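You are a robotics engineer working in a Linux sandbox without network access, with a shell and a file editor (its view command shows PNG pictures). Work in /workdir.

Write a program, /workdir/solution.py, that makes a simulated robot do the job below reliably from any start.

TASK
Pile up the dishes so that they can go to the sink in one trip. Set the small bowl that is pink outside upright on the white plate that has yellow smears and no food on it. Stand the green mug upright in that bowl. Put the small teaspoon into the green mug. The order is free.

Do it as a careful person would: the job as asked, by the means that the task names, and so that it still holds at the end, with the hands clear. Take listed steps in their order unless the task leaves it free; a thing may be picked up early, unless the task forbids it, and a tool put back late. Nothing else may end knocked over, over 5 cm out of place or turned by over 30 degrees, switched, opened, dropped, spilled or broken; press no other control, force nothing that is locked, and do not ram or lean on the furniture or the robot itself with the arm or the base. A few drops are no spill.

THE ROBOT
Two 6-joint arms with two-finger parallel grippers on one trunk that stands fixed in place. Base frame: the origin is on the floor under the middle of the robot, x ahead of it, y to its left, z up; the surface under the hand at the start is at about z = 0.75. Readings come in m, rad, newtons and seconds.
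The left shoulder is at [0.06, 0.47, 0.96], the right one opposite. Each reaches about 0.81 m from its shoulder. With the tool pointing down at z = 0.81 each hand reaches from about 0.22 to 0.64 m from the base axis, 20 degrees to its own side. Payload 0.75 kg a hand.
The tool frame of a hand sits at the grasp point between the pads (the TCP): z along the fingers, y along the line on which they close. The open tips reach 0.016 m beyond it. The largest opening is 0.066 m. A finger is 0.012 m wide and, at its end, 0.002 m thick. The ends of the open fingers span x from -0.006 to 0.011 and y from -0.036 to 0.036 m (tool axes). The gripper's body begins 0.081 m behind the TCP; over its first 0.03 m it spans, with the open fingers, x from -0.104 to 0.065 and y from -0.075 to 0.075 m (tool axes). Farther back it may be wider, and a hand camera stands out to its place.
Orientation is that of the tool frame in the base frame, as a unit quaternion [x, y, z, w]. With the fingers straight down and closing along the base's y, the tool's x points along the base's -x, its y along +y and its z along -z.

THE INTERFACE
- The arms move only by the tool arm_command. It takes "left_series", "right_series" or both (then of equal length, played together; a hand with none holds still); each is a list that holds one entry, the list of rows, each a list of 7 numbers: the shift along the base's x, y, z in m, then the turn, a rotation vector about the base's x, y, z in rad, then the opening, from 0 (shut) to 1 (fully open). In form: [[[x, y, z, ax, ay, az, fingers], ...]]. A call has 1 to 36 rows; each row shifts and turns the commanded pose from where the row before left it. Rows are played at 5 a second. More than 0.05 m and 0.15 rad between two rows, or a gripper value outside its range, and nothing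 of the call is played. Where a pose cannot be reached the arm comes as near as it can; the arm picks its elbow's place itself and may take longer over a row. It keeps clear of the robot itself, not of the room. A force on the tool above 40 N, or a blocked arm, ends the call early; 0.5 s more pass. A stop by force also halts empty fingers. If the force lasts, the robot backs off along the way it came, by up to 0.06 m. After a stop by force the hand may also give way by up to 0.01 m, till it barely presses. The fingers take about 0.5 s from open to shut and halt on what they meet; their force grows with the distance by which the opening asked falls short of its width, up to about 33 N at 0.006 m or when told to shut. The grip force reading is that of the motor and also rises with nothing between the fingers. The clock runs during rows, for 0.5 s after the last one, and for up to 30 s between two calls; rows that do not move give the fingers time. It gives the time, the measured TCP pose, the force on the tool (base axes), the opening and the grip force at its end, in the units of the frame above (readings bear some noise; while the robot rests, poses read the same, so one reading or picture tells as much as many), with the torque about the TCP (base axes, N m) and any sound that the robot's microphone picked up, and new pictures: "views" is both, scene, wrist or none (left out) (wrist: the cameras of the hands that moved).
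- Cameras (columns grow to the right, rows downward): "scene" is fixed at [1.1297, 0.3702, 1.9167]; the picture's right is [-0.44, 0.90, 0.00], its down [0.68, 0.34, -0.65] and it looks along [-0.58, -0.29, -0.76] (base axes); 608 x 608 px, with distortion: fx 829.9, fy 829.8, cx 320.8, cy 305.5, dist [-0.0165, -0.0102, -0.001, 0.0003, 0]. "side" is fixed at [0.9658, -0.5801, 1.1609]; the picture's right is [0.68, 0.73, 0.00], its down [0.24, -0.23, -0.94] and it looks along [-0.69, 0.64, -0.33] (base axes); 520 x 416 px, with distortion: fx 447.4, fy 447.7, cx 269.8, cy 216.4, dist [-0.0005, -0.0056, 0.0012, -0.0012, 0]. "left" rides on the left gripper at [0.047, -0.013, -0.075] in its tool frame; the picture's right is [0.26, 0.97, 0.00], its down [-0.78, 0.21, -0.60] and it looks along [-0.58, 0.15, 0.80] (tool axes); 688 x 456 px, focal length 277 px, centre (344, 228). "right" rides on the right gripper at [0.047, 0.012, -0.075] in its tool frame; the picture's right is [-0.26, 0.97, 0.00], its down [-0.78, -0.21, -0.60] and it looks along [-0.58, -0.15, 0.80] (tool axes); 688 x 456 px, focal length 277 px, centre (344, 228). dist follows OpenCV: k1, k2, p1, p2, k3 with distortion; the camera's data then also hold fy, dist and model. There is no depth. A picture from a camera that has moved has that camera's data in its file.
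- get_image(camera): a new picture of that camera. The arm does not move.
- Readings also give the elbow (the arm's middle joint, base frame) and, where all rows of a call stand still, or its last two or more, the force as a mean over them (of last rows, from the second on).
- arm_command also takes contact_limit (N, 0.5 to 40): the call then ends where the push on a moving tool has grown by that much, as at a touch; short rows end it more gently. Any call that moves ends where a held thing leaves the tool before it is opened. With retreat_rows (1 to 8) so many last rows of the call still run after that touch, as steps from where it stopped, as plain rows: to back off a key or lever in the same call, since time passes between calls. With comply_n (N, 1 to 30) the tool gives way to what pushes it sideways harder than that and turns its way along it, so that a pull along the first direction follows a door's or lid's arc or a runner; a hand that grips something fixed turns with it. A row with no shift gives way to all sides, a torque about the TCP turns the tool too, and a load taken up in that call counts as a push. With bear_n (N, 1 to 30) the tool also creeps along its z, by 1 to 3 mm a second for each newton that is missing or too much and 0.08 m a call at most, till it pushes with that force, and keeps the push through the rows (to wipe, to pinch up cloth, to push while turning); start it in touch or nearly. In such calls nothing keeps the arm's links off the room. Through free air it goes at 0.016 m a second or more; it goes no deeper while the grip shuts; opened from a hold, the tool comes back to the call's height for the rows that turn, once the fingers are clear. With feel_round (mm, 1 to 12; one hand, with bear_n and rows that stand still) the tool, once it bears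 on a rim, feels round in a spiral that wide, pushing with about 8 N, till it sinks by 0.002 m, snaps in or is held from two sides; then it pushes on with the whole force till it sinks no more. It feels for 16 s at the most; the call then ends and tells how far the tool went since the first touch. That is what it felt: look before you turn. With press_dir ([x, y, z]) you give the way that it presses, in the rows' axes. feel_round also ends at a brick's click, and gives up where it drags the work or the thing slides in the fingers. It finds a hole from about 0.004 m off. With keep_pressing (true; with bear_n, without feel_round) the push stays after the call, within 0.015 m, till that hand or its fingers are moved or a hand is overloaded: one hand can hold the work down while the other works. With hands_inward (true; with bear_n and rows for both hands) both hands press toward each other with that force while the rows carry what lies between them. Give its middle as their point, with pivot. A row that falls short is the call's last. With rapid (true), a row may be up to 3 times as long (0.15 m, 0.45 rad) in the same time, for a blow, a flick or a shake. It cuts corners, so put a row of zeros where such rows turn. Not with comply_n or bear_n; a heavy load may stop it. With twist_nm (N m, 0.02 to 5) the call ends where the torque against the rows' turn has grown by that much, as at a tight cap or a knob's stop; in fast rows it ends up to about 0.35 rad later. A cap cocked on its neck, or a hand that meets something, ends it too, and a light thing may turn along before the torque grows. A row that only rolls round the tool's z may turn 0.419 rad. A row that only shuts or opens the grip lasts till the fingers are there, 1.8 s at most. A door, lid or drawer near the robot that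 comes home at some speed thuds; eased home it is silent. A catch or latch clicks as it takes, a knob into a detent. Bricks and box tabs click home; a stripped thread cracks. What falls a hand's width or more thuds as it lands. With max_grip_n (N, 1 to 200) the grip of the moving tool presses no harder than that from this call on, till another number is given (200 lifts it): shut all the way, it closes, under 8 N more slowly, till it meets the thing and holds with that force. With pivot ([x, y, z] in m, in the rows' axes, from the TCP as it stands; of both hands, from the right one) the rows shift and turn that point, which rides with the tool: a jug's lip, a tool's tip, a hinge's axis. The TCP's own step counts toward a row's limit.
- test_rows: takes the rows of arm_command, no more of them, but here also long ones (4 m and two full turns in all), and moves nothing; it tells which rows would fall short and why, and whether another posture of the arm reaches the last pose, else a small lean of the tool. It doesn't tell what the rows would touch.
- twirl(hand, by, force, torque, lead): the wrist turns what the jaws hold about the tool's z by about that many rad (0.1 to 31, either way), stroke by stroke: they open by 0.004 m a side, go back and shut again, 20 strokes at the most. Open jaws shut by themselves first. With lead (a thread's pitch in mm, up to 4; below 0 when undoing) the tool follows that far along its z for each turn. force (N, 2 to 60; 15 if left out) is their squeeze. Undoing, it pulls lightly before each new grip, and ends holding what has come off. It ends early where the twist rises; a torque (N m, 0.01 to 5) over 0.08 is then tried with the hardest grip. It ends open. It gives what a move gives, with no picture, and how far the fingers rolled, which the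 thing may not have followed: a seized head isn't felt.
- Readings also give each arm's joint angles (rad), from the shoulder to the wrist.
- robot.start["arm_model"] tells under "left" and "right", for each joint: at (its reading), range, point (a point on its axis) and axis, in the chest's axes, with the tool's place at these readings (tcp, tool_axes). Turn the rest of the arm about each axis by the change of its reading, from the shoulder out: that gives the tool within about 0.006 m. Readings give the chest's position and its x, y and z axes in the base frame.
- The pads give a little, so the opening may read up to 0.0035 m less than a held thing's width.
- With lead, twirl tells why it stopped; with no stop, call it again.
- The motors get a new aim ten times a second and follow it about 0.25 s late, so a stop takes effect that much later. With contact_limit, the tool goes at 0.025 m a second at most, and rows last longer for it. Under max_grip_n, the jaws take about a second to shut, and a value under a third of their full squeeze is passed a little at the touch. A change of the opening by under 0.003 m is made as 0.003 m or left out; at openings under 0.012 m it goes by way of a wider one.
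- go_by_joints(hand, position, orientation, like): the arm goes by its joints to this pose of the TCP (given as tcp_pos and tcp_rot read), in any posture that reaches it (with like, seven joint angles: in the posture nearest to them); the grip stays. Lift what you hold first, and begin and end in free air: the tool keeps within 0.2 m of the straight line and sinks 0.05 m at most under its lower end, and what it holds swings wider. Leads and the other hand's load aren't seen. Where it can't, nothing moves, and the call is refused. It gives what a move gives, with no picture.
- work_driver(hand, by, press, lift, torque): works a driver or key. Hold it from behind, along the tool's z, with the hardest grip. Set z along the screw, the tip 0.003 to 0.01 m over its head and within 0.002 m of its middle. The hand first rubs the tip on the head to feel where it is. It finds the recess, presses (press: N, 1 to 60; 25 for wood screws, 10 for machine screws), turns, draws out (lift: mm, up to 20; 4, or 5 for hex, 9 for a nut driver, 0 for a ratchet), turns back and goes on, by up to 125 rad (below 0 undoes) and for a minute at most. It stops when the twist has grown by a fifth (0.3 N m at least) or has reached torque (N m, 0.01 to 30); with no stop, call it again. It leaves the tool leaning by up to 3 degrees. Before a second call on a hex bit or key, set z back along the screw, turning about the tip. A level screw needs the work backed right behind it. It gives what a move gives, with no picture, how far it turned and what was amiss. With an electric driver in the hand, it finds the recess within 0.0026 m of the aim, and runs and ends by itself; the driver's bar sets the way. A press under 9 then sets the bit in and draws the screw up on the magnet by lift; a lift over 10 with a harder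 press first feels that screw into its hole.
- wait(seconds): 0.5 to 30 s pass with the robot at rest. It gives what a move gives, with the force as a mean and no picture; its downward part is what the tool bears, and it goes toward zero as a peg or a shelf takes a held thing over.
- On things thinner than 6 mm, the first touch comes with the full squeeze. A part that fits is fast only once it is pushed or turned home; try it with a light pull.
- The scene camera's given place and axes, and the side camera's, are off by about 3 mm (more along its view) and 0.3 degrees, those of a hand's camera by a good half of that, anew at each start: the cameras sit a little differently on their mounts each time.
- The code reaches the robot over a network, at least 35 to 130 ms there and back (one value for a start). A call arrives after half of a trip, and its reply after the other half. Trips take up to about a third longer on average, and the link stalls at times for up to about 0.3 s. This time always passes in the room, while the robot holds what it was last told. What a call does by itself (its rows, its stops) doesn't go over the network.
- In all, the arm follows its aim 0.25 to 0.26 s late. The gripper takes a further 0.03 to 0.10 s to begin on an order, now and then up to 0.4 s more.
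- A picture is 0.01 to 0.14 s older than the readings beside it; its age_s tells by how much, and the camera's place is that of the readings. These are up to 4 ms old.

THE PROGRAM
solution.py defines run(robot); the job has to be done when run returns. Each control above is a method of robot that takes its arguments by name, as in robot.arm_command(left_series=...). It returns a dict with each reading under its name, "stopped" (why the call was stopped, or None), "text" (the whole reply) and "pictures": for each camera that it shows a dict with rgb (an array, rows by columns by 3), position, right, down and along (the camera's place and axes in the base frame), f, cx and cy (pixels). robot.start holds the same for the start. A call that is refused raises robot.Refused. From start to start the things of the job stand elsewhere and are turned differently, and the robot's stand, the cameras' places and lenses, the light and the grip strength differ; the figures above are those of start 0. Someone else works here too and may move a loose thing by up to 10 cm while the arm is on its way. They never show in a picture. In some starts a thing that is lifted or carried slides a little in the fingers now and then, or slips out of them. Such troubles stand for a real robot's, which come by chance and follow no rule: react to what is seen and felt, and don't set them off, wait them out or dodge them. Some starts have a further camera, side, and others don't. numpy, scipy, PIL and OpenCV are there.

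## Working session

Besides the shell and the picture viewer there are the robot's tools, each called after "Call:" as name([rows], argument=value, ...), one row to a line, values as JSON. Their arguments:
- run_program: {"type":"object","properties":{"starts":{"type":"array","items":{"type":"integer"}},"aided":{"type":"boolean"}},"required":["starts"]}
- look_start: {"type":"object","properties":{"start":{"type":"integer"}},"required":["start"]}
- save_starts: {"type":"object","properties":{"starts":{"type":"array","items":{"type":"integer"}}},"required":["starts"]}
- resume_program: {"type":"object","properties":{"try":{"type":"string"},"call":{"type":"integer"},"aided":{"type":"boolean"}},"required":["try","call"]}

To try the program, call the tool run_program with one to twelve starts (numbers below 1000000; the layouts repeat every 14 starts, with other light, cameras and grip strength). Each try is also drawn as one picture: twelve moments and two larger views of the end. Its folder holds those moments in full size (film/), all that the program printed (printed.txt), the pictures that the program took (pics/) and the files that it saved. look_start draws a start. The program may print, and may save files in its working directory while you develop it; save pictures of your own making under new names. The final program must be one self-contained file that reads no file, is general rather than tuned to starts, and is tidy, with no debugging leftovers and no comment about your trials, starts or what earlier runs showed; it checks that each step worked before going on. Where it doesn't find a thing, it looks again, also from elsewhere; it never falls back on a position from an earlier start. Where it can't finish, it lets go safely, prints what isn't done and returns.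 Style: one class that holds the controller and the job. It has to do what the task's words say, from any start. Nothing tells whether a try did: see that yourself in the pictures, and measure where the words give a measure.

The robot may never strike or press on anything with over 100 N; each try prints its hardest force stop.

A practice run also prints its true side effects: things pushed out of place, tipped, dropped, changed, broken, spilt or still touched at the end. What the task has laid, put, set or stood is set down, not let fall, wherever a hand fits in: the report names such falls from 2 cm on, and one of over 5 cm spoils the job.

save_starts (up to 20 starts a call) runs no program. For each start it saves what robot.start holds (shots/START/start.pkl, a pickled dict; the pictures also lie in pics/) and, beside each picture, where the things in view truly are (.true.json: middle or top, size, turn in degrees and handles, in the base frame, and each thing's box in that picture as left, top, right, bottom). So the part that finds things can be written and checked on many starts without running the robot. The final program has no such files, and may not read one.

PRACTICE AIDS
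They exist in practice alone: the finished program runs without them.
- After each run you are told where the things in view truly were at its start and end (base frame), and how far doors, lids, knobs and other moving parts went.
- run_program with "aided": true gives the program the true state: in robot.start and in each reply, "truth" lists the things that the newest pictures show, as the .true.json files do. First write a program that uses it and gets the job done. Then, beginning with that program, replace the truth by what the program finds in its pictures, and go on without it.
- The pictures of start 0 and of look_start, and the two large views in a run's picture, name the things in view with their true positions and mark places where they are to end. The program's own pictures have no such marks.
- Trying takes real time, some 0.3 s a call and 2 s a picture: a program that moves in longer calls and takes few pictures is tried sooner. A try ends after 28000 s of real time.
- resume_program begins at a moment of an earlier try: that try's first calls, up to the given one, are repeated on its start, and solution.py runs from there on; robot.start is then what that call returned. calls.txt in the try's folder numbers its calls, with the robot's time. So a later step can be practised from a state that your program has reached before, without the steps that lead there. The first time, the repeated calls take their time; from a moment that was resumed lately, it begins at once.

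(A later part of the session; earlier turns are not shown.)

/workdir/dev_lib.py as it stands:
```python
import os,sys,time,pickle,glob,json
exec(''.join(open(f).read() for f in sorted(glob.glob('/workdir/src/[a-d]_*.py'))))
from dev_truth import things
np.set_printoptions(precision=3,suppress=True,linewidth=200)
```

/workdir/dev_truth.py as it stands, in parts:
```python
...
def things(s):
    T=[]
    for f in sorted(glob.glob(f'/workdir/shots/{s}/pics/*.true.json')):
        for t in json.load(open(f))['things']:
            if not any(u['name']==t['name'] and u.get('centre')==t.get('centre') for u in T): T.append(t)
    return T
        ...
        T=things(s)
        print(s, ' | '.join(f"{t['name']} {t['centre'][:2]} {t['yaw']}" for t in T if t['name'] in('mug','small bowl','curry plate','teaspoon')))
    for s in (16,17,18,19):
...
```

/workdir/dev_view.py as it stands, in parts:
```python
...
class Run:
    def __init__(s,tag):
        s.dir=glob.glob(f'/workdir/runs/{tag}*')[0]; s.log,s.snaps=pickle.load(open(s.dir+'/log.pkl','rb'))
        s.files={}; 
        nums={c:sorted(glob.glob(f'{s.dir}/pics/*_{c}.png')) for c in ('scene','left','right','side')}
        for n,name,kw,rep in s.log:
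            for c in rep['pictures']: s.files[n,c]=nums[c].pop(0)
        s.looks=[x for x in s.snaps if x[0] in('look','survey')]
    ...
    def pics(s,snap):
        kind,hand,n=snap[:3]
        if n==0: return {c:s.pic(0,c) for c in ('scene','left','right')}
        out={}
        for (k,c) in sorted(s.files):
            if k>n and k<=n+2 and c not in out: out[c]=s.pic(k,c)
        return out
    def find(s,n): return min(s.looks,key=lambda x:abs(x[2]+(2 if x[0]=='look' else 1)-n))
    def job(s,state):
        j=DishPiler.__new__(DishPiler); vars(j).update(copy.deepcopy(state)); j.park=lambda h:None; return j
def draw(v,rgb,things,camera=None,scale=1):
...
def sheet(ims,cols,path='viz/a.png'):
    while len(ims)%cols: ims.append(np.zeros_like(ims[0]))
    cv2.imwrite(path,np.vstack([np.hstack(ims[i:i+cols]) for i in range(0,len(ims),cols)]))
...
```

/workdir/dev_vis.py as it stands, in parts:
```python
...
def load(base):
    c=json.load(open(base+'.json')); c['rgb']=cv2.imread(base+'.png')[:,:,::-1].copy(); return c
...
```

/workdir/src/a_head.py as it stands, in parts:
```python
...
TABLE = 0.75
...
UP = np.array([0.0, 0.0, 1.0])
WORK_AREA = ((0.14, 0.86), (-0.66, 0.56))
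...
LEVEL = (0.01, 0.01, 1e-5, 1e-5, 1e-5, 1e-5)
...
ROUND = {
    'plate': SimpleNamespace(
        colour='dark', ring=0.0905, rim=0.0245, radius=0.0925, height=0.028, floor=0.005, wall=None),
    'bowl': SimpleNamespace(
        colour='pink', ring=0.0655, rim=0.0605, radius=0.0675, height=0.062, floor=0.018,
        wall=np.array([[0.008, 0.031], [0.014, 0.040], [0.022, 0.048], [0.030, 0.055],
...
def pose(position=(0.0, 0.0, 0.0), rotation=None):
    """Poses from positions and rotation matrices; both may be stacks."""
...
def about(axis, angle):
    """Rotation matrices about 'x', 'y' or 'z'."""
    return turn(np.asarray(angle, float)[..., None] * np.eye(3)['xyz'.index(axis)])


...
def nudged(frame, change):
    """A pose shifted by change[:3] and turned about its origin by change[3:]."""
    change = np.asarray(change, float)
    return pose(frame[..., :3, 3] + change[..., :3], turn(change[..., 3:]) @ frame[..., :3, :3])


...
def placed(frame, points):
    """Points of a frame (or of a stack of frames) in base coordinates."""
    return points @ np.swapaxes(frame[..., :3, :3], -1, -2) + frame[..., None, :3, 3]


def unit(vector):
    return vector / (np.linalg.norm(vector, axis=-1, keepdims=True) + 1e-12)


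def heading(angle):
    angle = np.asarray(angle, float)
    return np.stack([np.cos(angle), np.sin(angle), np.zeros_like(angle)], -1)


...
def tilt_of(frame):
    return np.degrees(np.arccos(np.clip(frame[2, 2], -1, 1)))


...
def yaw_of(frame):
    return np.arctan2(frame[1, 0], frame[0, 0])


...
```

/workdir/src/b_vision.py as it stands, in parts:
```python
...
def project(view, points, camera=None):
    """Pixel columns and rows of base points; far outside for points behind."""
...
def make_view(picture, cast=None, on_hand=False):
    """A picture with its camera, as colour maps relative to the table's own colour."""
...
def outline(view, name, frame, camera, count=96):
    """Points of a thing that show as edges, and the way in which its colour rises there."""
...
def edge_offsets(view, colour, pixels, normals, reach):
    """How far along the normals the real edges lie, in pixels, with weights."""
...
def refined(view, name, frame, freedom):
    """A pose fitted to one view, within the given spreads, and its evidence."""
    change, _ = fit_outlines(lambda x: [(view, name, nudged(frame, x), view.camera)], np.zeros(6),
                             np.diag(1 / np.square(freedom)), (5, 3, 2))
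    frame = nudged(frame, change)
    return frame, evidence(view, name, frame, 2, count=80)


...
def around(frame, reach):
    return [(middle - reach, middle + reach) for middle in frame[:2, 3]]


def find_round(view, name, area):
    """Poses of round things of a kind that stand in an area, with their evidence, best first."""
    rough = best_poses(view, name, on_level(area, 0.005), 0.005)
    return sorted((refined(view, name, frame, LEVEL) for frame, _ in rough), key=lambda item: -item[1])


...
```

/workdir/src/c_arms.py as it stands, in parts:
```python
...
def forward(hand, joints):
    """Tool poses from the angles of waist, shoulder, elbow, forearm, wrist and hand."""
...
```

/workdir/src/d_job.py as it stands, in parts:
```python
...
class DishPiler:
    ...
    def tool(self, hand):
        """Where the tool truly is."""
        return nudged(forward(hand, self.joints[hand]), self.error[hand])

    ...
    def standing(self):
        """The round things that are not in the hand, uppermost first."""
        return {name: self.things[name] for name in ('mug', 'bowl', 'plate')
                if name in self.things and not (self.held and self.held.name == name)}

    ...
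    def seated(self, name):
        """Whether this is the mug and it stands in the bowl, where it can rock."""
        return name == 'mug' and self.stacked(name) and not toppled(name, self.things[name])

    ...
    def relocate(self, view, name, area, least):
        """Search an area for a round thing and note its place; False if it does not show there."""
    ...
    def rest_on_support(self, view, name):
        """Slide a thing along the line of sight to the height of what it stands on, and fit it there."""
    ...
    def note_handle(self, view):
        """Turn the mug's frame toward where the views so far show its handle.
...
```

```bash
cd /workdir && cat > dev_lean5.py <<'E'
from dev_lib import *
O=pickle.load(open('/tmp/lean4.pkl','rb'))
C=np.array([1.13,0.37,1.92])
R=[]
for o in O:
    ye=np.radians(o['yawerr']); ax=o['perr']-o['Rz'].T@(19*np.array([np.cos(ye)-1,np.sin(ye),0]))
    t=unit((C-o['b'][:3,3])*(1,1,0)); r=np.cross(UP,t)
    R.append([ax@t,ax@r,ax[2],o['yawerr'],*(o['Rz']@ax)[:2],o['true'][1],o['true'][0],o['tilt'],o['side'],o['bel'][1],o['bel'][0]])
R=np.array(R); print('toward,right,z,yaw,along,across',R.mean(0)[:6],R.std(0)[:6]); print(np.corrcoef(R[:,:7].T).round(2))
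s=np.radians(R[:,9]); 
for nm,y in (('yaw',R[:,3]),('along',R[:,4]),('across',R[:,5])):
    A=np.c_[np.ones(len(s)),np.cos(s),np.sin(s)]; c=np.linalg.lstsq(A,y,rcond=None)[0]; print(nm,c,(y-A@c).std())
for o,r in sorted(zip(O,R),key=lambda x:-x[1][8])[:14]: print(o['snap'],r[:6].round(1),r[8])
print(np.corrcoef(np.abs(R[:,6]),R[:,8])[0,1],np.corrcoef(np.abs(R[:,7]-8.5),R[:,8])[0,1])
E
python dev_lean5.py; sed -n 30,72p src/b_vision.py; sed -n 92,234p src/b_vision.py; sed -n 283,308p src/b_vision.py;  sed -n 404,416p src/b_vision.py
```

```text
toward,right,z,yaw,along,across [-0.814  0.553  0.827  1.694  1.735  0.653] [2.02  2.697 2.178 6.753 1.908 2.29 ]
[[ 1.   -0.12  0.18 -0.01 -0.11  0.21 -0.18]
 [-0.12  1.   -0.46  0.02 -0.12  0.01 -0.06]
 [ 0.18 -0.46  1.   -0.02  0.12 -0.24  0.21]
 [-0.01  0.02 -0.02  1.   -0.18 -0.08 -0.5 ]
 [-0.11 -0.12  0.12 -0.18  1.   -0.11  0.22]
 [ 0.21  0.01 -0.24 -0.08 -0.11  1.   -0.75]
 [-0.18 -0.06  0.21 -0.5   0.22 -0.75  1.  ]]
yaw [ 1.836  0.533 -0.526] 6.731227565528915
along [ 1.618 -0.42  -0.335] 1.8810685567480443
across [0.994 1.238 0.526] 2.1796951058667045
('065_start263', 68) [-4.2  5.8  0.1 -1.7  4.1 -5.9] 16.0
('065_start265', 63) [-1.6  1.9  2.5 -1.   1.  -2.3] 14.0
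('065_start261', 74) [-0.9 -0.2 -1.5  8.9 -0.4  0.8] 12.0
('046_start228', 61) [-2.3  0.8 -0.7  1.4  1.5 -1.9] 11.0
('065_start259', 64) [-0.1  3.1  0.2  9.1 -2.6  1.7] 11.0
('047_start114', 60) [-1.9 -1.3  0.  12.4 -2.3  0.4] 9.0
('061_start134', 111) [ -0.   -3.    6.3 -12.6   2.8   1.2] 9.0
('064_start256', 82) [ -0.5  -2.2   3.2 -13.    2.3   0. ] 9.0
('044_start133', 59) [-2.6  5.2 -0.9  6.1 -0.3  5.8] 8.0
('045_start219', 68) [-0.7  0.  -0.7  6.6 -0.1  0.7] 8.0
('046_start227', 60) [ 1.9  2.9  2.1 -4.4  3.1  1.5] 8.0
('045_start213', 62) [  0.8   6.1  -4.  -11.1   3.    5.4] 7.0
('046_start226', 73) [-2.5  1.6  0.2  0.9 -0.1  3. ] 7.0
('061_start135', 84) [-0.3  2.8  0.9 -0.4  2.8  0.5] 7.0
0.24973440590273663 0.07937524292826463
def make_view(picture, cast=None, on_hand=False):
    """A picture with its camera, as colour maps relative to the table's own colour."""
    axes = np.array([picture['right'], picture['down'], picture['along']], float).T
    view = SimpleNamespace(
        camera=pose(picture['position'], Rotation.from_matrix(axes).as_matrix()),
        fx=picture['f'], fy=picture.get('fy', picture['f']), cx=picture['cx'], cy=picture['cy'],
        dist=picture.get('dist'), on_hand=on_hand, votes={})
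    rgb = cv2.GaussianBlur(np.asarray(picture['rgb'], np.float32), (0, 0), 0.6)
    view.clear = np.zeros(rgb.shape[:2], bool)
    view.clear[2:-2, 2:-2] = True

    index = pixel_index(view, project(view, grid(np.arange(0.24, 0.8, 0.01), np.arange(-0.4, 0.4, 0.01), [TABLE])))
    table = rgb[index][view.clear[index]]
    if len(table) < 200:
        table = rgb.reshape(-1, 3)[::29]
    bright = table.mean(1)
    table = table[bright >= 0.55 * np.percentile(bright, 90)]
    view.cast = np.median(table / (table.mean(1, keepdims=True) + 1e-3), 0) if cast is None else cast
    red, green, blue = cv2.split(rgb / (view.cast * max(np.median(table.mean(1)), 20.0)).astype(np.float32))

    total = red + green + blue + 0.25
    view.light = (red + green + blue) / 3
    view.maps = {'dark': -0.4 * np.log(total / 3),
                 'pink': np.clip(np.minimum(red + blue - 2 * green, 2 * (red - green)) / total, 0, 1),
                 'green': np.clip((green - np.maximum(red, blue)) / total, 0, 1),
                 'yellow': (np.minimum(red, green) - blue) / total,
                 'brown': np.minimum(red - green, green - blue) / total,
                 'teal': (np.minimum(green, blue) - red - np.abs(green - blue)) / total}
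    view.painted = {'pink': view.maps['pink'] > 0.08, 'green': view.maps['green'] > 0.06}
    black = (view.light < 0.3) & ~view.painted['pink'] & ~view.painted['green']
    if on_hand:
        # The fingers reach no higher into the picture than this.
        black[:int(view.cy - 0.34 * view.fy)] = False
    black = cv2.morphologyEx(black.astype(np.uint8), cv2.MORPH_OPEN, disc(3))
    _, labels, sizes, _ = cv2.connectedComponentsWithStats(black)
    robot = sizes[:, cv2.CC_STAT_AREA] > 4000
    robot[labels[~view.clear]], robot[0] = True, False
    view.clear &= cv2.dilate(robot[labels].astype(np.uint8), disc(3)) == 0
    view.open_to = {'pink': view.clear & ~view.painted['green'], 'green': view.clear & ~view.painted['pink']}
    view.open_to['dark'] = view.open_to['pink'] & view.open_to['green']
    return view


def edge_votes(view, colour, slack):
    """Per direction (16) and pixel: does the colour rise that way within `slack` pixels?"""
    if (colour, slack) not in view.votes:
        across = cv2.Sobel(view.maps[colour], cv2.CV_32F, 1, 0) / 4
        down = cv2.Sobel(view.maps[colour], cv2.CV_32F, 0, 1) / 4
        size = np.hypot(across, down) + 1e-6
        low, high = (0.03, 0.09) if colour == 'dark' else (0.012, 0.035)
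        strength = np.clip((size - low) / (high - low), 0, 1) * view.clear
        layers = []
        for angle in circle(16):
            agreement = (across * np.float32(np.cos(angle)) + down * np.float32(np.sin(angle))) / size
            layer = strength * np.clip((agreement - 0.85) / 0.1, 0, 1)
            layers.append(cv2.dilate((255 * layer).astype(np.uint8), disc(slack)))
        view.votes[colour, slack] = np.stack(layers)
    return view.votes[colour, slack]


def rim_points(name, count):
    return ROUND[name].ring * heading(circle(count)) + ROUND[name].rim * UP


def outward(pixels):
    """Normals of a projected rim that is seen from its open side."""
    along = np.roll(pixels, -1, -2) - np.roll(pixels, 1, -2)
    return unit(np.stack([-along[..., 1], along[..., 0]], -1))


def wall_points(name, count):
    """Points on the coloured outside, and their normals."""
    height, radius = ROUND[name].wall.T
    around = heading(circle(count))[:, None]
    normals = unit(around - np.gradient(radius, height)[:, None] * UP)
    return (radius[:, None] * around + height[:, None] * UP).reshape(-1, 3), normals.reshape(-1, 3)


def end_for_end(name, frames, camera):
    """The turn that lets the mug's pale bottom stand in for its opening where the camera faces that end."""
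    height = ((camera[..., :3, 3] - frames[..., :3, 3]) * frames[..., :3, 2]).sum(-1)[..., None, None]
    return np.where(height < ROUND[name].height / 2, MUG_FLIP, np.eye(4)) if name == 'mug' else np.eye(4)


def rim_votes(view, name, frames, slack, camera, count):
    """For points round a rim: whether its edge shows there, whether they are in sight, and their pixels."""
    shape = ROUND[name]
    pixels = project(view, placed(frames, rim_points(name, count)), camera)
    normals, index = outward(pixels), pixel_index(view, pixels)
    direction = np.round(np.arctan2(normals[..., 1], normals[..., 0]) * 8 / np.pi).astype(np.intp) % 16
    layers = edge_votes(view, shape.colour, slack)
    votes = layers[(direction, *index)]
    if name == 'cup':
        votes = np.maximum(votes, layers[((direction + 8) % 16, *index)])
    return votes / 255, view.open_to[shape.colour][index], pixels


def evidence(view, name, frames, slack, camera=None, count=32):
    """How well a view bears out a round thing at these poses: about 0.5 and more
    where it is, 0 where it is out of sight, below 0 where it is not."""
    shape = ROUND[name]
    camera = view.camera if camera is None else camera
    frames = frames @ end_for_end(name, frames, camera)
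    open_to = view.open_to[shape.colour]
    eye = np.einsum('...ji,...j->...i', frames[..., :3, :3], camera[..., :3, 3] - frames[..., :3, 3])
    sees_inside = np.clip(unit(eye - shape.rim * UP)[..., 2] / 0.25, 0, 1)
    votes, in_sight, _ = rim_votes(view, name, frames, slack, camera, count)
    score = sees_inside * (in_sight * (votes - 0.3)).mean(-1)
    if shape.wall is None:
        return score

    painted = view.painted[shape.colour]
    index = pixel_index(view, project(view, placed(frames, rim_points(name, 12) * (0.8, 0.8, 1)), camera))
    score = score - sees_inside * painted[index].mean(-1)
    points, normals = wall_points(name, count // 2)
    facing = np.maximum((unit(eye[..., None, :] - points) * normals).sum(-1) - 0.2, 0)
    index = pixel_index(view, project(view, placed(frames, points), camera))
    agreed = (facing * open_to[index] * (2 * painted[index] - 1)).sum(-1)
    return score + 0.6 * agreed / (facing.sum(-1) + 0.01 * len(points))


def outline(view, name, frame, camera, count=96):
    """Points of a thing that show as edges, and the way in which its colour rises there."""
    shape, flip = ROUND[name], end_for_end(name, frame, camera)
    frame, points = frame @ flip, rim_points(name, count)
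    normals = outward(project(view, placed(frame, points), camera))
    sees_inside = (camera[:3, 3] - frame[:3, 3]) @ frame[:3, 2] > shape.rim
    if not sees_inside:
        points, normals = points[:0], normals[:0]
    if shape.wall is None:
        return points, normals
    wall = wall_points(name, 60)[0]
    pixels = np.clip(project(view, placed(frame, wall), camera), -1e4, 1e4).astype(np.float32)
    hull = cv2.convexHull(pixels, returnPoints=False)[:, 0]
    points, normals = [points], [normals]
    for first, second in zip(hull, np.roll(hull, -1)):
        along = pixels[second] - pixels[first]
        if not sees_inside or min(wall[first, 2], wall[second, 2]) < shape.wall[-1, 0]:
            pieces = int(np.linalg.norm(wall[second] - wall[first]) / 0.004) + 1
            points.append(wall[first] + (np.arange(pieces)[:, None] + 0.5) / pieces * (wall[second] - wall[first]))
            normals.append(np.tile(unit(np.array([-along[1], along[0]])), (pieces, 1)))
    return placed(flip, np.concatenate(points)), np.concatenate(normals)


def edge_offsets(view, colour, pixels, normals, reach):
    """How far along the normals the real edges lie, in pixels, with weights."""
    steps = np.arange(-reach - 1, reach + 1.01, 0.25)
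    line = np.clip(pixels[:, None] + steps[:, None] * normals[:, None], -9, 9999)
    profile = map_coordinates(view.maps[colour], [line[..., 1], line[..., 0]], order=1)
    rise, steps = profile[:, 8:] - profile[:, :-8], steps[4:-4]
    best = (np.minimum(rise, 0.1) * np.exp(-0.5 * (steps / reach) ** 2) + rise).argmax(1)
    each = np.arange(len(pixels))
    usable = view.open_to[colour][pixel_index(view, line[each, best + 4])] & (best > 0) & (best < len(steps) - 1)
    return steps[best], usable * np.clip((rise[each, best] - 0.015) / 0.05, 0, 1)


def fit_outlines(sightings, start, information, reaches=(7, 5, 4, 3, 2, 2)):
    """Robust least squares on the things' edges; gives the unknowns and their covariance.

    sightings(x) lists (view, name, thing's pose, camera's pose) for the unknowns
    x, which have a prior of zero with the given information matrix.
    """
    x = np.array(start, float)
    for reach in reaches:
        seen = sightings(x)
        outlines = [outline(*sighting) for sighting in seen]

        def drawn(changed):
            return [project(view, placed(frame, points), camera)
                    for (view, _, frame, camera), (points, _) in zip(changed, outlines)]

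        pixels = drawn(seen)
        found = [edge_offsets(view, ROUND[name].colour, at, normals, reach)
                 for (view, name, _, _), at, (_, normals) in zip(seen, pixels, outlines)]
        offsets, weights = (np.concatenate(part) for part in zip(*found))
        pixels, normals = np.concatenate(pixels), np.concatenate([normals for _, normals in outlines])
        slopes = np.array([((np.concatenate(drawn(sightings(x + change))) - pixels) * normals).sum(1) / 1e-5
                           for change in 1e-5 * np.eye(len(x))]).T * (weights > 0)[:, None]
        step = np.zeros(len(x))
        for spread in np.array([1.0, 0.8, 0.6, 0.6, 0.6]) * reach:
            trust = 0.15 * weights / (1 + ((offsets - slopes @ step) / spread) ** 2) ** 2
            total = slopes.T @ (slopes * trust[:, None]) + information
            step = np.linalg.solve(total, slopes.T @ (trust * offsets) - information @ x)
        x += step
    return x, np.linalg.inv(total)

def covered(view, points, margin=0):
    """The pixels within the hull of these points."""
    pixels = project(view, points)
    mask = np.zeros(view.clear.shape, np.uint8)
    if np.abs(pixels).max() < 2e4:
        cv2.fillConvexPoly(mask, cv2.convexHull(np.round(pixels).astype(np.int32)), 1)
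    return cv2.dilate(mask, disc(margin)) > 0


def silhouette(view, name, frame, margin=0):
    """The pixels that a round thing covers, without any handle."""
    shape = ROUND[name]
    points = rim_points(name, 40) * (shape.radius / shape.ring, shape.radius / shape.ring, 1)
    points = np.r_[points, points * (1, 1, 0.5) if shape.wall is None else wall_points(name, 40)[0]]
    return covered(view, placed(frame, points), margin)


def handle_evidence(view, frame):
    """For each of 72 turns of the mug about its axis, how well a view shows the handle there."""
    points = placed(frame @ pose(rotation=about('z', circle(72))), np.insert(HANDLE, 1, 0.0, axis=1))
    index = pixel_index(view, project(view, points))
    blur = np.clip(0.002 * view.fx / np.linalg.norm(view.camera[:3, 3] - points[0, 0]), 1, 6)
    telling = view.open_to['green'] & ~silhouette(view, 'mug', frame, int(2.5 * blur))
    green = cv2.GaussianBlur(np.float32(view.painted['green']), (0, 0), blur)
    return (telling[index] * np.minimum(2.4 * green[index] - 1, 1)).mean(-1)

def joint_evidence(views, name, frames, slack):
    """The evidence of several views, in which a hand's close view counts double."""
    return sum(2 * evidence(view, name, frames, slack) if view.on_hand else evidence(view, name, frames, slack // 2)
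               for view in views)


def rocked(views, name, frame, prior):
    """The pose that the views bear out best, of a dish that is shifted and turned about its middle within a prior."""
    def frames(changes):
        return nudged(middle_of(name, frame), changes) @ pose(-ROUND[name].height / 2 * UP)

    return frames(searched(lambda x, slack: joint_evidence(views, name, frames(x), slack), np.zeros(6), prior))
```

```bash
cd /workdir && cat > dev_lean6.py <<'E'
from dev_view import *
ims=[]
for a in sys.argv[1:]:
    tag,n=a.split(':'); R=Run(tag); snap=R.find(int(n)+2); kind,hand,n,before,st,truth=snap; P=R.pics(snap); j=R.job(st)
    v=make_view(P['scene']); T={k:f for k,f in j.things.items() if k!='spoon'}; im=draw(v,P['scene']['rgb'],T,scale=3)
    c=project(v,(j.things['mug'][:3,3]+0.03*UP)[None])[0]*3
    a=cv2.getRectSubPix(im,(400,456),(float(c[0]),float(c[1])))
    w=make_view(P[hand]); cam=j.tool(hand)@np.linalg.inv(forward(hand,j.joints[hand]))@w.camera
    b=draw(w,P[hand]['rgb'],T,cam,1)[:,:600]
    ims.append(np.clip(np.hstack([a,b])*1.2,0,255).astype(np.uint8))
sheet(ims,2)
E
python dev_lean6.py 065_start263:68 044_start133:59 045_start213:62 065_start265:63
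```

```text
(no output)
```

View /workdir/viz/a.png

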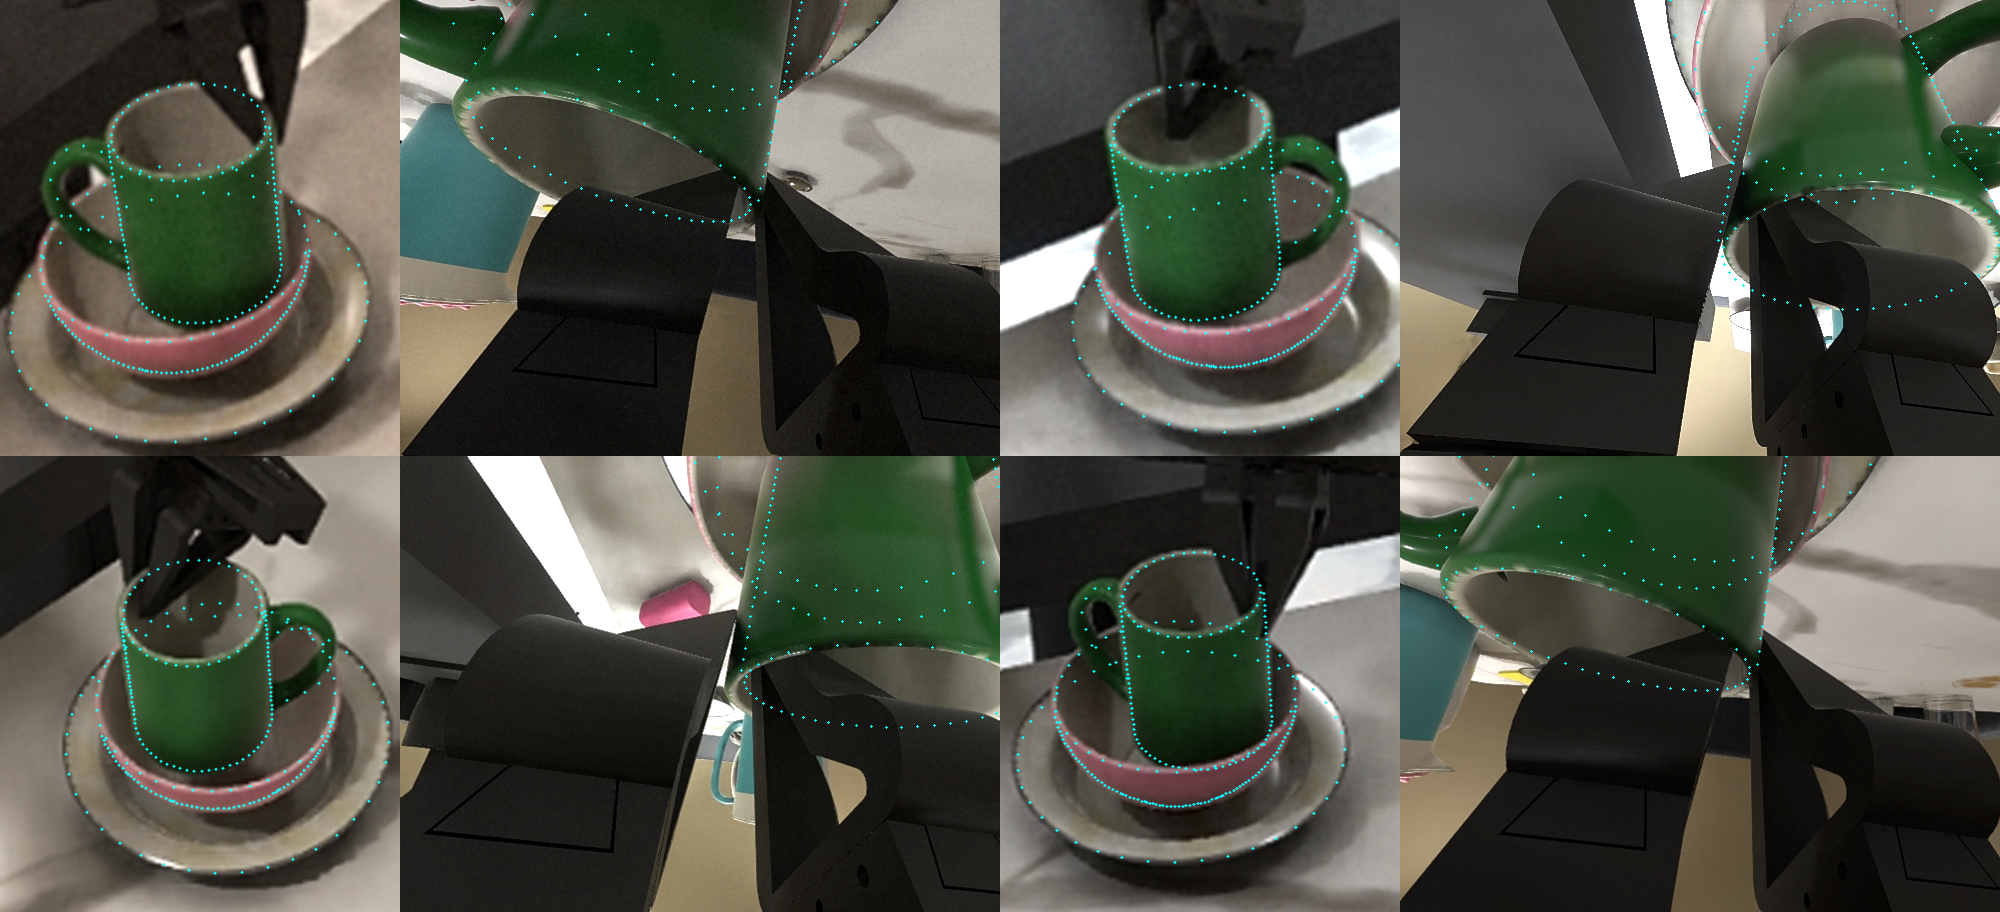

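```bash
cd /workdir && cat > dev_lean7.py <<'E'
from dev_view import *
O=pickle.load(open('/tmp/lean4.pkl','rb'))
A=[]
for o in sorted(O,key=lambda o:-o['tilt']):
    R=Run(o['snap'][0]); snap=R.find(o['snap'][1]+2); kind,hand,n,before,st,tr=snap
    L={e[0]:e for e in R.log}; p=L[n+1][3]['pictures']['scene']; ax=np.array([p['right'],p['down'],p['along']])
    m,b=st['things']['mug'],st['things']['bowl']; y=np.radians(tr['mug']['yaw'])
    sight=unit(m[:3,3]-p['position']); right=unit(np.cross(sight,UP)); ax=np.array([right,np.cross(sight,right),sight])
    em=1000*(placed(m,np.array([[0,0,.0475]]))[0]+0.019*heading(y)-tr['mug']['centre']); eb=1000*(placed(b,np.array([[0,0,.031]]))[0]-tr['bowl']['centre'])
    t1=[t for t in L[n+1][3]['truth'] if t['name']=='mug' and abs(t['yaw']-tr['mug']['yaw'])<9]
    A.append(ax@(em-eb))
    if len(A)<16: print(o['snap'],o['tilt'],np.round(p['position'],2),'mug',(ax@em).round(1),'bowl',(ax@eb).round(1),'diff',A[-1].round(1),'moved',1000*(np.array(t1[0]['centre'])-tr['mug']['centre']) if t1 else None,'esttilt',np.degrees(o['esttilt'][:2]).round(1),'p %.0f T'%o['p'],o['T'])
A=np.array(A); print(A.mean(0),A.std(0))
E
python dev_lean7.py
```

```text
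('065_start263', 68) 16 [ 0.77 -0.56  1.38] mug [-2.8  1.  -1.1] bowl [-0.2  5.5 -6.1] diff [-2.6 -4.5  4.9] moved [0. 0. 0.] esttilt [-0.2  1.2] p -2 T 4
('065_start265', 63) 14 [ 1.36 -0.31  1.67] mug [-3.8 -8.3  5.9] bowl [-4.1 -4.7  5.7] diff [ 0.3 -3.6  0.2] moved [-1.  0.  0.] esttilt [0.4 1.9] p -1 T 3
('065_start261', 74) 12 [0.8  0.51 1.54] mug [-9.5  2.   0.4] bowl [-9.6  1.3 -1.5] diff [0.1 0.7 1.8] moved [0. 0. 0.] esttilt [-0.7 -1. ] p 3 T 4
('046_start228', 61) 11 [ 1.15 -0.37  1.71] mug [ 0.5 -0.5  1.5] bowl [ 1.7  0.4 -0.4] diff [-1.2 -1.   2. ] moved [0. 0. 0.] esttilt [-0.2  0.5] p 0 T 3
('065_start259', 64) 11 [ 0.77 -0.59  1.45] mug [-0.9 -6.1  5.9] bowl [-1.7 -3.7  4. ] diff [ 0.8 -2.4  1.9] moved [0. 0. 0.] esttilt [ 0.9 -0.4] p 3 T 3
('047_start114', 60) 9 [ 0.96 -0.1   1.56] mug [ 0.6 -5.2  4.4] bowl [ 2.6 -4.3  3.8] diff [-2.  -1.   0.7] moved [0. 0. 0.] esttilt [ 0.4 -0.2] p 3 T 3
('061_start134', 111) 9 [1.01 0.27 1.55] mug [-0.9 -3.2 -5.6] bowl [ 2.1  1.3 -1.5] diff [-3.  -4.5 -4.1] moved [0. 0. 0.] esttilt [-0.4  1. ] p -2 T 4
('064_start256', 82) 9 [0.98 0.56 1.85] mug [-6.5  1.8 -5.3] bowl [-4.5  4.5 -3.7] diff [-2.  -2.8 -1.6] moved [0. 0. 0.] esttilt [-0.5  0.5] p -1 T 2
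('044_start133', 59) 8 [ 0.96 -0.42  1.42] mug [ 8.6 -0.3  1.7] bowl [ 7.6  2.7 -3.2] diff [ 1.  -3.   4.9] moved [0. 0. 1.] esttilt [ 0.3 -0.6] p 1 T 4
('045_start219', 68) 8 [0.83 0.55 1.47] mug [4.  0.4 0.8] bowl [ 3.7  0.1 -0.2] diff [0.3 0.2 1. ] moved [0. 0. 0.] esttilt [-0.1 -1.1] p 2 T 3
('046_start227', 60) 8 [ 0.87 -0.9   1.68] mug [  2.6 -13.4  10.9] bowl [ 0.7 -9.9 10.3] diff [ 1.9 -3.4  0.6] moved [ 0. -1.  1.] esttilt [0.  0.3] p -1 T 3
('045_start213', 62) 7 [ 1.02 -0.63  1.84] mug [0.2 3.  2.8] bowl [-2.6  4.9 -3.8] diff [ 2.8 -1.8  6.6] moved [0. 0. 0.] esttilt [-0.4 -0.9] p 0 T 3
('046_start226', 73) 7 [ 0.93 -0.16  1.59] mug [-0.1  0.4  0.5] bowl [-0.3  2.3 -1.9] diff [ 0.2 -2.   2.3] moved [0. 0. 0.] esttilt [-2.5  0.5] p 4 T 4
('061_start135', 84) 7 [0.94 0.36 1.53] mug [-0.2  6.8 -8.5] bowl [-3.1  7.2 -8.1] diff [ 2.8 -0.5 -0.4] moved [0. 0. 0.] esttilt [-0.7 -0.3] p -0 T 3
('065_start260', 95) 7 [0.95 0.31 1.58] mug [-4.4 -5.9  4.5] bowl [-0.6 -2.9  3. ] diff [-3.8 -2.9  1.5] moved [0. 0. 0.] esttilt [-0.5  0.8] p -3 T 4
[-0.199 -1.662  0.586] [1.831 1.839 2.812]
```

```bash
cd /workdir && cat > dev_lean8.py <<'E'
"""Dataset of all looks with the mug held over the bowl, and of seated mugs."""
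from dev_view import *
H=[];S=[]
for d in sorted(glob.glob('runs/0[3-9]*_start*')):
    if int(d[5:8])<43 or not os.path.exists(d+'/log.pkl'): continue
    try: R=Run(d[5:])
    except Exception as e: continue
    L={e[0]:e for e in R.log}
    t0=[t for t in L[0][3].get('truth') or [] if t['name']=='mug' and not(abs(t['yaw']-110)<0.2 and t['centre'][0]>0.6)]
    if not t0 or t0[0]['tilt']>1: continue
    for snap in R.looks:
        kind,hand,n,before,st,tr=snap
        if 'mug' not in tr or 'bowl' not in tr or 'mug' not in st['things'] or 'bowl' not in st['things']: continue
        dd=np.array(tr['mug']['centre'])-tr['bowl']['centre']
        if np.hypot(*dd[:2])>0.03 or tr['mug']['tilt']>25 or tr['bowl']['tilt']>3: continue
        hd=about('z',-np.radians(tr['mug']['yaw']))@(np.array(tr['mug']['handles'][0])-tr['mug']['centre'])
        h0=about('z',-np.radians(t0[0]['yaw']))@(np.array(t0[0]['handles'][0])-t0[0]['centre'])
        p=np.degrees(np.arctan2(hd[2],hd[0])-np.arctan2(h0[2],h0[0]))
        item=dict(tag=d[5:],n=n,kind=kind,hand=hand,before=before,after=st,truth=tr,p=p,hd=hd,h0=h0)
        if st['held'] and st['held'].name=='mug' and kind=='look': H.append(item)
        elif dd[2]<0.04 and not (st['held'] and st['held'].name=='mug'): S.append(item)
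pickle.dump((H,S),open('/tmp/lean8.pkl','wb')); print(len(H),len(S),np.mean([i['h0'] for i in H],0),np.std([i['h0'] for i in H],0))
cams={}
def cam(tag):
    if tag not in cams: cams[tag]=np.array(json.load(open(f'runs/{tag}/pics/000_scene.json'))['position'])
    return cams[tag]
for nm,D in (('held',H),('seated',S)):
    X=[];Y=[]
    for i in D:
        m=i['after']['things']['mug']; Rz=about('z',-np.radians(i['truth']['mug']['yaw']))
        pe=-np.degrees((Rz@m[:3,2])[0]); c=Rz@unit((cam(i['tag'])-m[:3,3])*(1,1,0))
        row=[1,c[0],c[1]]
        if nm=='held':
            t=nudged(forward(i['hand'],i['after']['joints'][i['hand']]),i['after']['error'][i['hand']]); s=Rz@unit((t[:3,3]-m[:3,3])*(1,1,0)); row+=[s[0],s[1]]
        else: row+=[i['p']]
        X.append(row); Y.append(pe-i['p'])
    X,Y=np.array(X),np.array(Y); c=np.linalg.lstsq(X,Y,rcond=None)[0]; print(nm,'pitch err sd',Y.std(),c,(Y-X@c).std())
E
python dev_lean8.py
```

```text
184 739 [0.054 0.    0.008] [0.    0.001 0.   ]Traceback (most recent call last):
  File "/workdir/dev_lean8.py", line 31, in <module>
    pe=-np.degrees((Rz@m[:3,2])[0]); c=Rz@unit((cam(i['tag'])-m[:3,3])*(1,1,0))
                                                ~~~^^^^^^^^^^
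  File "/workdir/dev_lean8.py", line 25, in cam
    if tag not in cams: cams[tag]=np.array(json.load(open(f'runs/{tag}/pics/000_scene.json'))['position'])
                                                     ~~~~^^^^^^^^^^^^^^^^^^^^^^^^^^^^^^^^^^^
FileNotFoundError: [Errno 2] No such file or directory: 'runs/043_start201/pics/000_scene.json'
```

```bash
cd /workdir && ls runs/043_start201/ runs/043_start201/pics | head -20; ls -d runs/0[4-6]*/ | cut -c6-8 | uniq -c | tr '\n' ' '; for r in 044 045 046 047 049 061 064 065; do ls runs/${r}_*/pics/*.png 2>/dev/null | wc -l; done; df -h /workdir /tmp | cat; nproc
```

```text
runs/043_start201/:
calls.txt
film
film.png
log.pkl
pics
printed.txt
solution.py

runs/043_start201/pics:
056_scene.json
056_scene.png
059_scene.json
059_scene.png
060_left.json
060_left.png
062_scene.json
062_scene.png
063_left.json
063_left.png
      5 040       1 041       1 042       1 043       4 044      12 045      12 046       8 047      12 048       2 049       1 050       1 051       1 052       1 053       1 054       1 055       1 056       1 057       1 058       1 059       1 060      12 061       8 062      12 063       3 064      12 065 214
697
696
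477
144
840
212
756
Filesystem      Size  Used Avail Use% Mounted on
/dev/vda        252G   12G   70G  15% /
/dev/vda        252G   12G   70G  15% /
2
```

```bash
cd /workdir && sed -i "s/if int(d\[5:8\])<43 or not os.path.exists(d+'\/log.pkl'): continue/if int(d[5:8])<36 or not os.path.exists(d+'\/log.pkl') or not os.path.exists(d+'\/pics\/000_scene.json'): continue/" dev_lean8.py && python dev_lean8.py
```

```text
194 778 [0.054 0.    0.008] [0.    0.001 0.   ]
held pitch err sd 1.9190348072882952 [ 0.152 -1.051  0.198 -0.559 -0.495] 1.6937146972017911
seated pitch err sd 2.460905313565686 [-1.16  -2.687  0.096 -0.193] 1.59822910160395
```

```bash
cd /workdir && ls shots | wc -l && cat dev_truth.py && sed -n 246,268p src/b_vision.py && cat > dev_lean9.py <<'E'
from dev_view import *
files=sorted(glob.glob('shots/*/start.pkl'))
res={'mug':[],'bowl':[]}; tl={'mug':[],'bowl':[]}
for f in files[:70]:
    s=pickle.load(open(f,'rb')); v=make_view(s['pictures']['scene'])
    tj=glob.glob(os.path.dirname(f)+'/pics/*scene*.true.json')
    T=json.load(open(tj[0])); T=T['things'] if isinstance(T,dict) else T
    for name,tn in (('mug','mug'),('bowl','small bowl')):
        t=[x for x in T if x['name']==tn and not(abs(x['yaw']-110)<0.2 and x['centre'][0]>0.6)]
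        if not t: continue
        t=t[0]; c=np.array(t['centre'])-(0.019*heading(np.radians(t['yaw'])) if name=='mug' else 0); fr=pose((c[0],c[1],TABLE))
        to=unit((v.camera[:3,3]-fr[:3,3])*(1,1,0)); fr=pose(fr[:3,3],about('z',np.arctan2(to[1],to[0])))
        fr=refined(v,name,fr,np.array(LEVEL))[0]; fr=refined(v,name,fr,np.array(LEVEL))[0]
        P,N=outline(v,name,fr,v.camera); px=project(v,placed(fr,P)); off,w=edge_offsets(v,ROUND[name].colour,px,N,3)
        mm=np.linalg.norm(v.camera[:3,3]-fr[:3,3])/v.fx*1000
        part=np.where(np.arange(len(P))<96,np.where(P[:,0]>0.6*ROUND[name].ring,0,np.where(P[:,0]<-0.6*ROUND[name].ring,1,2)),np.where(N[:,1]<-0.7,3,np.where(np.abs(N[:,1])<0.35,4,5)))
        res[name].append([np.average(off[part==k],weights=w[part==k]+1e-6)*mm if (part==k).any() else np.nan for k in range(6)]+[w[part==k].mean() if (part==k).any() else np.nan for k in range(6)])
        g=refined(v,name,fr,np.array([0.01,0.01,1e-5,0.1,0.1,1e-5]))[0]; tl[name].append(np.degrees(fr[:3,:3].T@g[:3,2])[:2])
for n in res: print(n,len(res[n]),'near,far,side,bottom,wall,corner',np.nanmean(res[n],0).round(2),np.nanstd(res[n],0)[:6].round(2),'tilt toward',np.mean(tl[n],0),np.std(tl[n],0))
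E
python dev_lean9.py
```

```text
60
import pickle, json, numpy as np, glob
def things(s):
    T=[]
    for f in sorted(glob.glob(f'/workdir/shots/{s}/pics/*.true.json')):
        for t in json.load(open(f))['things']:
            if not any(u['name']==t['name'] and u.get('centre')==t.get('centre') for u in T): T.append(t)
    return T
if __name__=='__main__':
    names={}
    for s in range(20):
        T=things(s)
        print(s, ' | '.join(f"{t['name']} {t['centre'][:2]} {t['yaw']}" for t in T if t['name'] in('mug','small bowl','curry plate','teaspoon')))
    for s in (16,17,18,19):
        for t in things(s): 
            if t['name'] not in names: names[t['name']]=1; print(s,t)
def best_poses(view, name, frames, step):
    """Those of the poses, about `step` apart, that a view bears out best."""
    distance = np.linalg.norm(view.camera[:3, 3] - frames[:, :3, 3].mean(0) - ROUND[name].rim * UP)
    slack = int(np.clip(np.round(0.75 * step * view.fx / distance), 2, 7))
    scores = [evidence(view, name, part, slack) for part in np.array_split(frames, len(frames) // 4000 + 1)]
    return peaks(frames, np.concatenate(scores), 0.15, ROUND[name].radius)


def refined(view, name, frame, freedom):
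    """A pose fitted to one view, within the given spreads, and its evidence."""
    change, _ = fit_outlines(lambda x: [(view, name, nudged(frame, x), view.camera)], np.zeros(6),
                             np.diag(1 / np.square(freedom)), (5, 3, 2))
    frame = nudged(frame, change)
    return frame, evidence(view, name, frame, 2, count=80)


def merit(view, name, frame):
    """A pose's evidence plus the share of its outline that shows as an edge."""
    points, normals = outline(view, name, frame, view.camera)
    offsets, weights = edge_offsets(view, ROUND[name].colour, project(view, placed(frame, points)), normals, 3)
    return evidence(view, name, frame, 2, count=80) + np.mean(weights * (np.abs(offsets) < 1.5))


mug 60 near,far,side,bottom,wall,corner [0.4  2.72 1.03 2.17 0.56 1.71 1.   0.03 0.41 0.91 0.51 0.64] [0.26 0.97 0.48 0.98 0.59 0.83] tilt toward [2.176 0.011] [0.593 0.353]
bowl 60 near,far,side,bottom,wall,corner [-0.14  0.19 -0.99 -0.43 -1.21 -0.72  0.97  0.01  0.32  0.84  0.57  0.83] [0.28 0.94 0.43 0.42 0.7  0.43] tilt toward [-0.447  0.251] [0.763 0.492]
```

```bash
cd /workdir && cat > dev_lean10.py <<'E'
"""Cache the surveys with a seated mug."""
from dev_view import *
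H,S=pickle.load(open('/tmp/lean8.pkl','rb'))
out=[];runs={}
for i in S:
    if i['kind']!='survey': continue
    R=runs.get(i['tag']) or Run(i['tag']); runs={i['tag']:R}
    pic=R.pic(i['n']+1,'scene')
    out.append(dict(i,pic=pic))
pickle.dump(out,open('/tmp/seated.pkl','wb')); print(len(out),np.bincount([i['truth']['mug']['tilt'] for i in out]))
out=[]
for i in H:
    if i['truth']['mug']['centre'][2]-i['truth']['bowl']['centre'][2]>0.07: continue
    R=runs.get(i['tag']) or Run(i['tag']); runs={i['tag']:R}
    out.append(dict(i,pics={'scene':R.pic(i['n']+1,'scene'),i['hand']:R.pic(i['n']+2,i['hand'])}))
pickle.dump(out,open('/tmp/held.pkl','wb')); print(len(out))
E
python dev_lean10.py
cat > dev_lean11.py <<'E'
from dev_view import *
from multiprocessing import Pool
if os.environ.get('PATCH'): exec(os.environ['PATCH'])
D=pickle.load(open('/tmp/seated.pkl','rb'))
def one(k):
    i=D[k]; j=Run.job(None,i['before']); j.robot=SimpleNamespace(get_image=lambda camera:{'pictures':{'scene':i['pic']}})
    view=j.snap('scene')
    for name in ('mug','bowl','plate'):
        known=j.things.get(name)
        if known is not None and j.relocate(view,name,around(known,0.04),0.15): continue
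        if not j.relocate(view,name,WORK_AREA,0.2): j.things.pop(name,None)
    if 'mug' not in j.things: return None
    for name in reversed(j.standing()): j.rest_on_support(view,name)
    j.note_handle(view)
    if os.environ.get('TWICE'): j.rest_on_support(view,'mug')
    m=j.things['mug']; t=i['truth']['mug']; Rz=about('z',-np.radians(t['yaw'])); c=Rz@unit((view.camera[:3,3]-m[:3,3])*(1,1,0))
    return k,tilt_of(m),t['tilt'],-np.degrees((Rz@m[:3,2])[0]),i['p'],c[0],c[1],(np.degrees(yaw_of(m))-t['yaw']+180)%360-180
if __name__=='__main__':
    with Pool(2) as p: O=np.array([o for o in p.map(one,range(len(D))) if o])
    X=np.c_[np.ones(len(O)),O[:,5],O[:,4]]; Y=O[:,3]-O[:,4]; c=np.linalg.lstsq(X,Y,rcond=None)[0]
    print(len(O),'tilt err mean %.2f sd %.2f'%((O[:,1]-O[:,2]).mean(),(O[:,1]-O[:,2]).std()),'pitch rms %.2f'%np.sqrt((Y**2).mean()),c,'res %.2f'%(Y-X@c).std(),'yaw sd %.1f'%O[:,7].std())
    print('true>=9:',' '.join('%d/%.0f'%(o[2],o[1]) for o in O[O[:,2]>=9])); print('true<=5, est>7:',' '.join('%d/%.0f'%(o[2],o[1]) for o in O[(O[:,2]<=5)&(O[:,1]>7)]))
    np.save('/tmp/o11.npy',O)
E
time python dev_lean11.py; PATCH="ROUND['mug'].wall[0,0]=0.007" python dev_lean11.py
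```

```text
193 [ 5 13 15 42 26 26 24 14  9  5  2  4  2  2  1  1  1  1]
86
193 tilt err mean -0.50 sd 2.55 pitch rms 2.62 [-1.352 -2.489 -0.194] res 1.45 yaw sd 5.8
true>=9: 11/10 11/10 13/10 15/10 9/5 9/6 9/5 10/6 13/10 17/13 9/11 9/13 11/2 11/1 12/6 12/5 16/14 14/13 10/10
true<=5, est>7: 5/9 4/9 1/7 0/7 5/7
193 tilt err mean -0.46 sd 2.56 pitch rms 2.68 [-1.364 -2.932 -0.147] res 1.40 yaw sd 5.8
true>=9: 11/9 11/9 13/10 15/11 9/5 9/6 9/4 10/6 13/10 17/13 9/10 9/12 11/3 11/3 12/5 12/6 16/13 14/12 10/10
true<=5, est>7: 5/8 4/7 1/7 1/7 0/7
real	0m18.784s
user	0m33.490s
sys	0m2.325s
```

```bash
cd /workdir && cat > dev_lean12.py <<'E'
from dev_view import *
D=pickle.load(open('/tmp/seated.pkl','rb'))
print('bowl z',np.mean([i['truth']['bowl']['centre'][2] for i in D]),'mug z',np.mean([i['truth']['mug']['centre'][2] for i in D if i['truth']['mug']['tilt']<=2]))
A=np.array([[i['p'],i['truth']['mug']['tilt'],*(1000*about('z',-np.radians(i['truth']['mug']['yaw']))@(np.array(i['truth']['mug']['centre'])-i['truth']['bowl']['centre']))] for i in D])
for lo,hi in ((-9,-3),(-3,-1),(-1,1),(1,3),(3,6),(6,9),(9,20)):
    s=(A[:,0]>=lo)&(A[:,0]<hi); print(lo,hi,s.sum(),A[s].mean(0).round(1),A[s].std(0).round(1))
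print(D[0]['truth']['bowl'],D[0]['truth']['plate'])
# raw edge offsets at the true pose, in mm, for things standing on the table
res={}
for f in sorted(glob.glob('shots/*/start.pkl')):
    s=pickle.load(open(f,'rb')); v=make_view(s['pictures']['scene'])
    T=json.load(open(glob.glob(os.path.dirname(f)+'/pics/*scene*.true.json')[0]))['things']; e={}
    for name,tn in (('mug','mug'),('bowl','small bowl'),('plate','curry plate')):
        t=[x for x in T if x['name']==tn and not(abs(x['yaw']-110)<0.2 and x['centre'][0]>0.6)][0]
        c=np.array(t['centre'])-(0.019*heading(np.radians(t['yaw'])) if name=='mug' else 0); fr=pose((c[0],c[1],TABLE))
        to=unit((v.camera[:3,3]-fr[:3,3])*(1,1,0)); fr=g=pose(fr[:3,3],about('z',np.arctan2(to[1],to[0])))
        best=find_round(v,name,around(fr,0.03))
        if not best: continue
        g=refined(v,name,best[0][0],np.array(LEVEL))[0]
        e[name]=1000*(fr[:3,:3].T@(g-fr)[:3,3])[:2]
    if len(e)==3:
        for k,val in (('mug-bowl',e['mug']-e['bowl']),('bowl-plate',e['bowl']-e['plate']),('bowl',e['bowl'])): res.setdefault(k,[]).append(val)
for k in res: print(k,np.mean(res[k],0),np.std(res[k],0))
E
python dev_lean12.py; sed -n 509,514p src/b_vision.py
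```

```text
bowl z 0.7859999999999999 mug z 0.8213333333333332
-9 -3 45 [-3.9  5.2  7.8  0.1 35.2] [0.7 1.3 0.5 1.1 0.4]
-3 -1 54 [-1.6  3.7  8.2 -0.1 35.3] [0.5 2.1 0.5 1.5 0.5]
-1 1 31 [ 0.1  3.6  8.5 -0.3 35.2] [0.5 3.2 0.5 1.5 0.4]
1 3 33 [ 1.9  5.2  9.2 -0.6 35. ] [0.5 3.9 0.6 1.2 0. ]
3 6 17 [ 3.9  5.8 10.2  0.7 34.6] [0.6 3.1 0.4 1.4 0.5]
6 9 7 [ 6.4  7.9 11.1 -0.1 34. ] [0.1 1.  0.1 0.1 0. ]
9 20 6 [10.1 11.5 11.4 -0.9 33.8] [0.5 1.  0.3 0.5 0.4]
{'name': 'small bowl', 'centre': [0.286, -0.118, 0.786], 'size': [0.135, 0.133, 0.062], 'yaw': -168.0, 'tilt': 0, 'foot_top_z': [0.755, 0.817]} {'name': 'curry plate', 'centre': [0.287, -0.118, 0.764], 'size': [0.185, 0.185, 0.028], 'yaw': -102.0, 'tilt': 0, 'foot_top_z': [0.75, 0.778]}
mug-bowl [1.432 0.181] [2.197 1.966]
bowl-plate [-0.844 -0.272] [2.323 1.414]
bowl [-0.041 -0.446] [5.642 4.167]

def find_round(view, name, area):
    """Poses of round things of a kind that stand in an area, with their evidence, best first."""
    rough = best_poses(view, name, on_level(area, 0.005), 0.005)
    return sorted((refined(view, name, frame, LEVEL) for frame, _ in rough), key=lambda item: -item[1])
```

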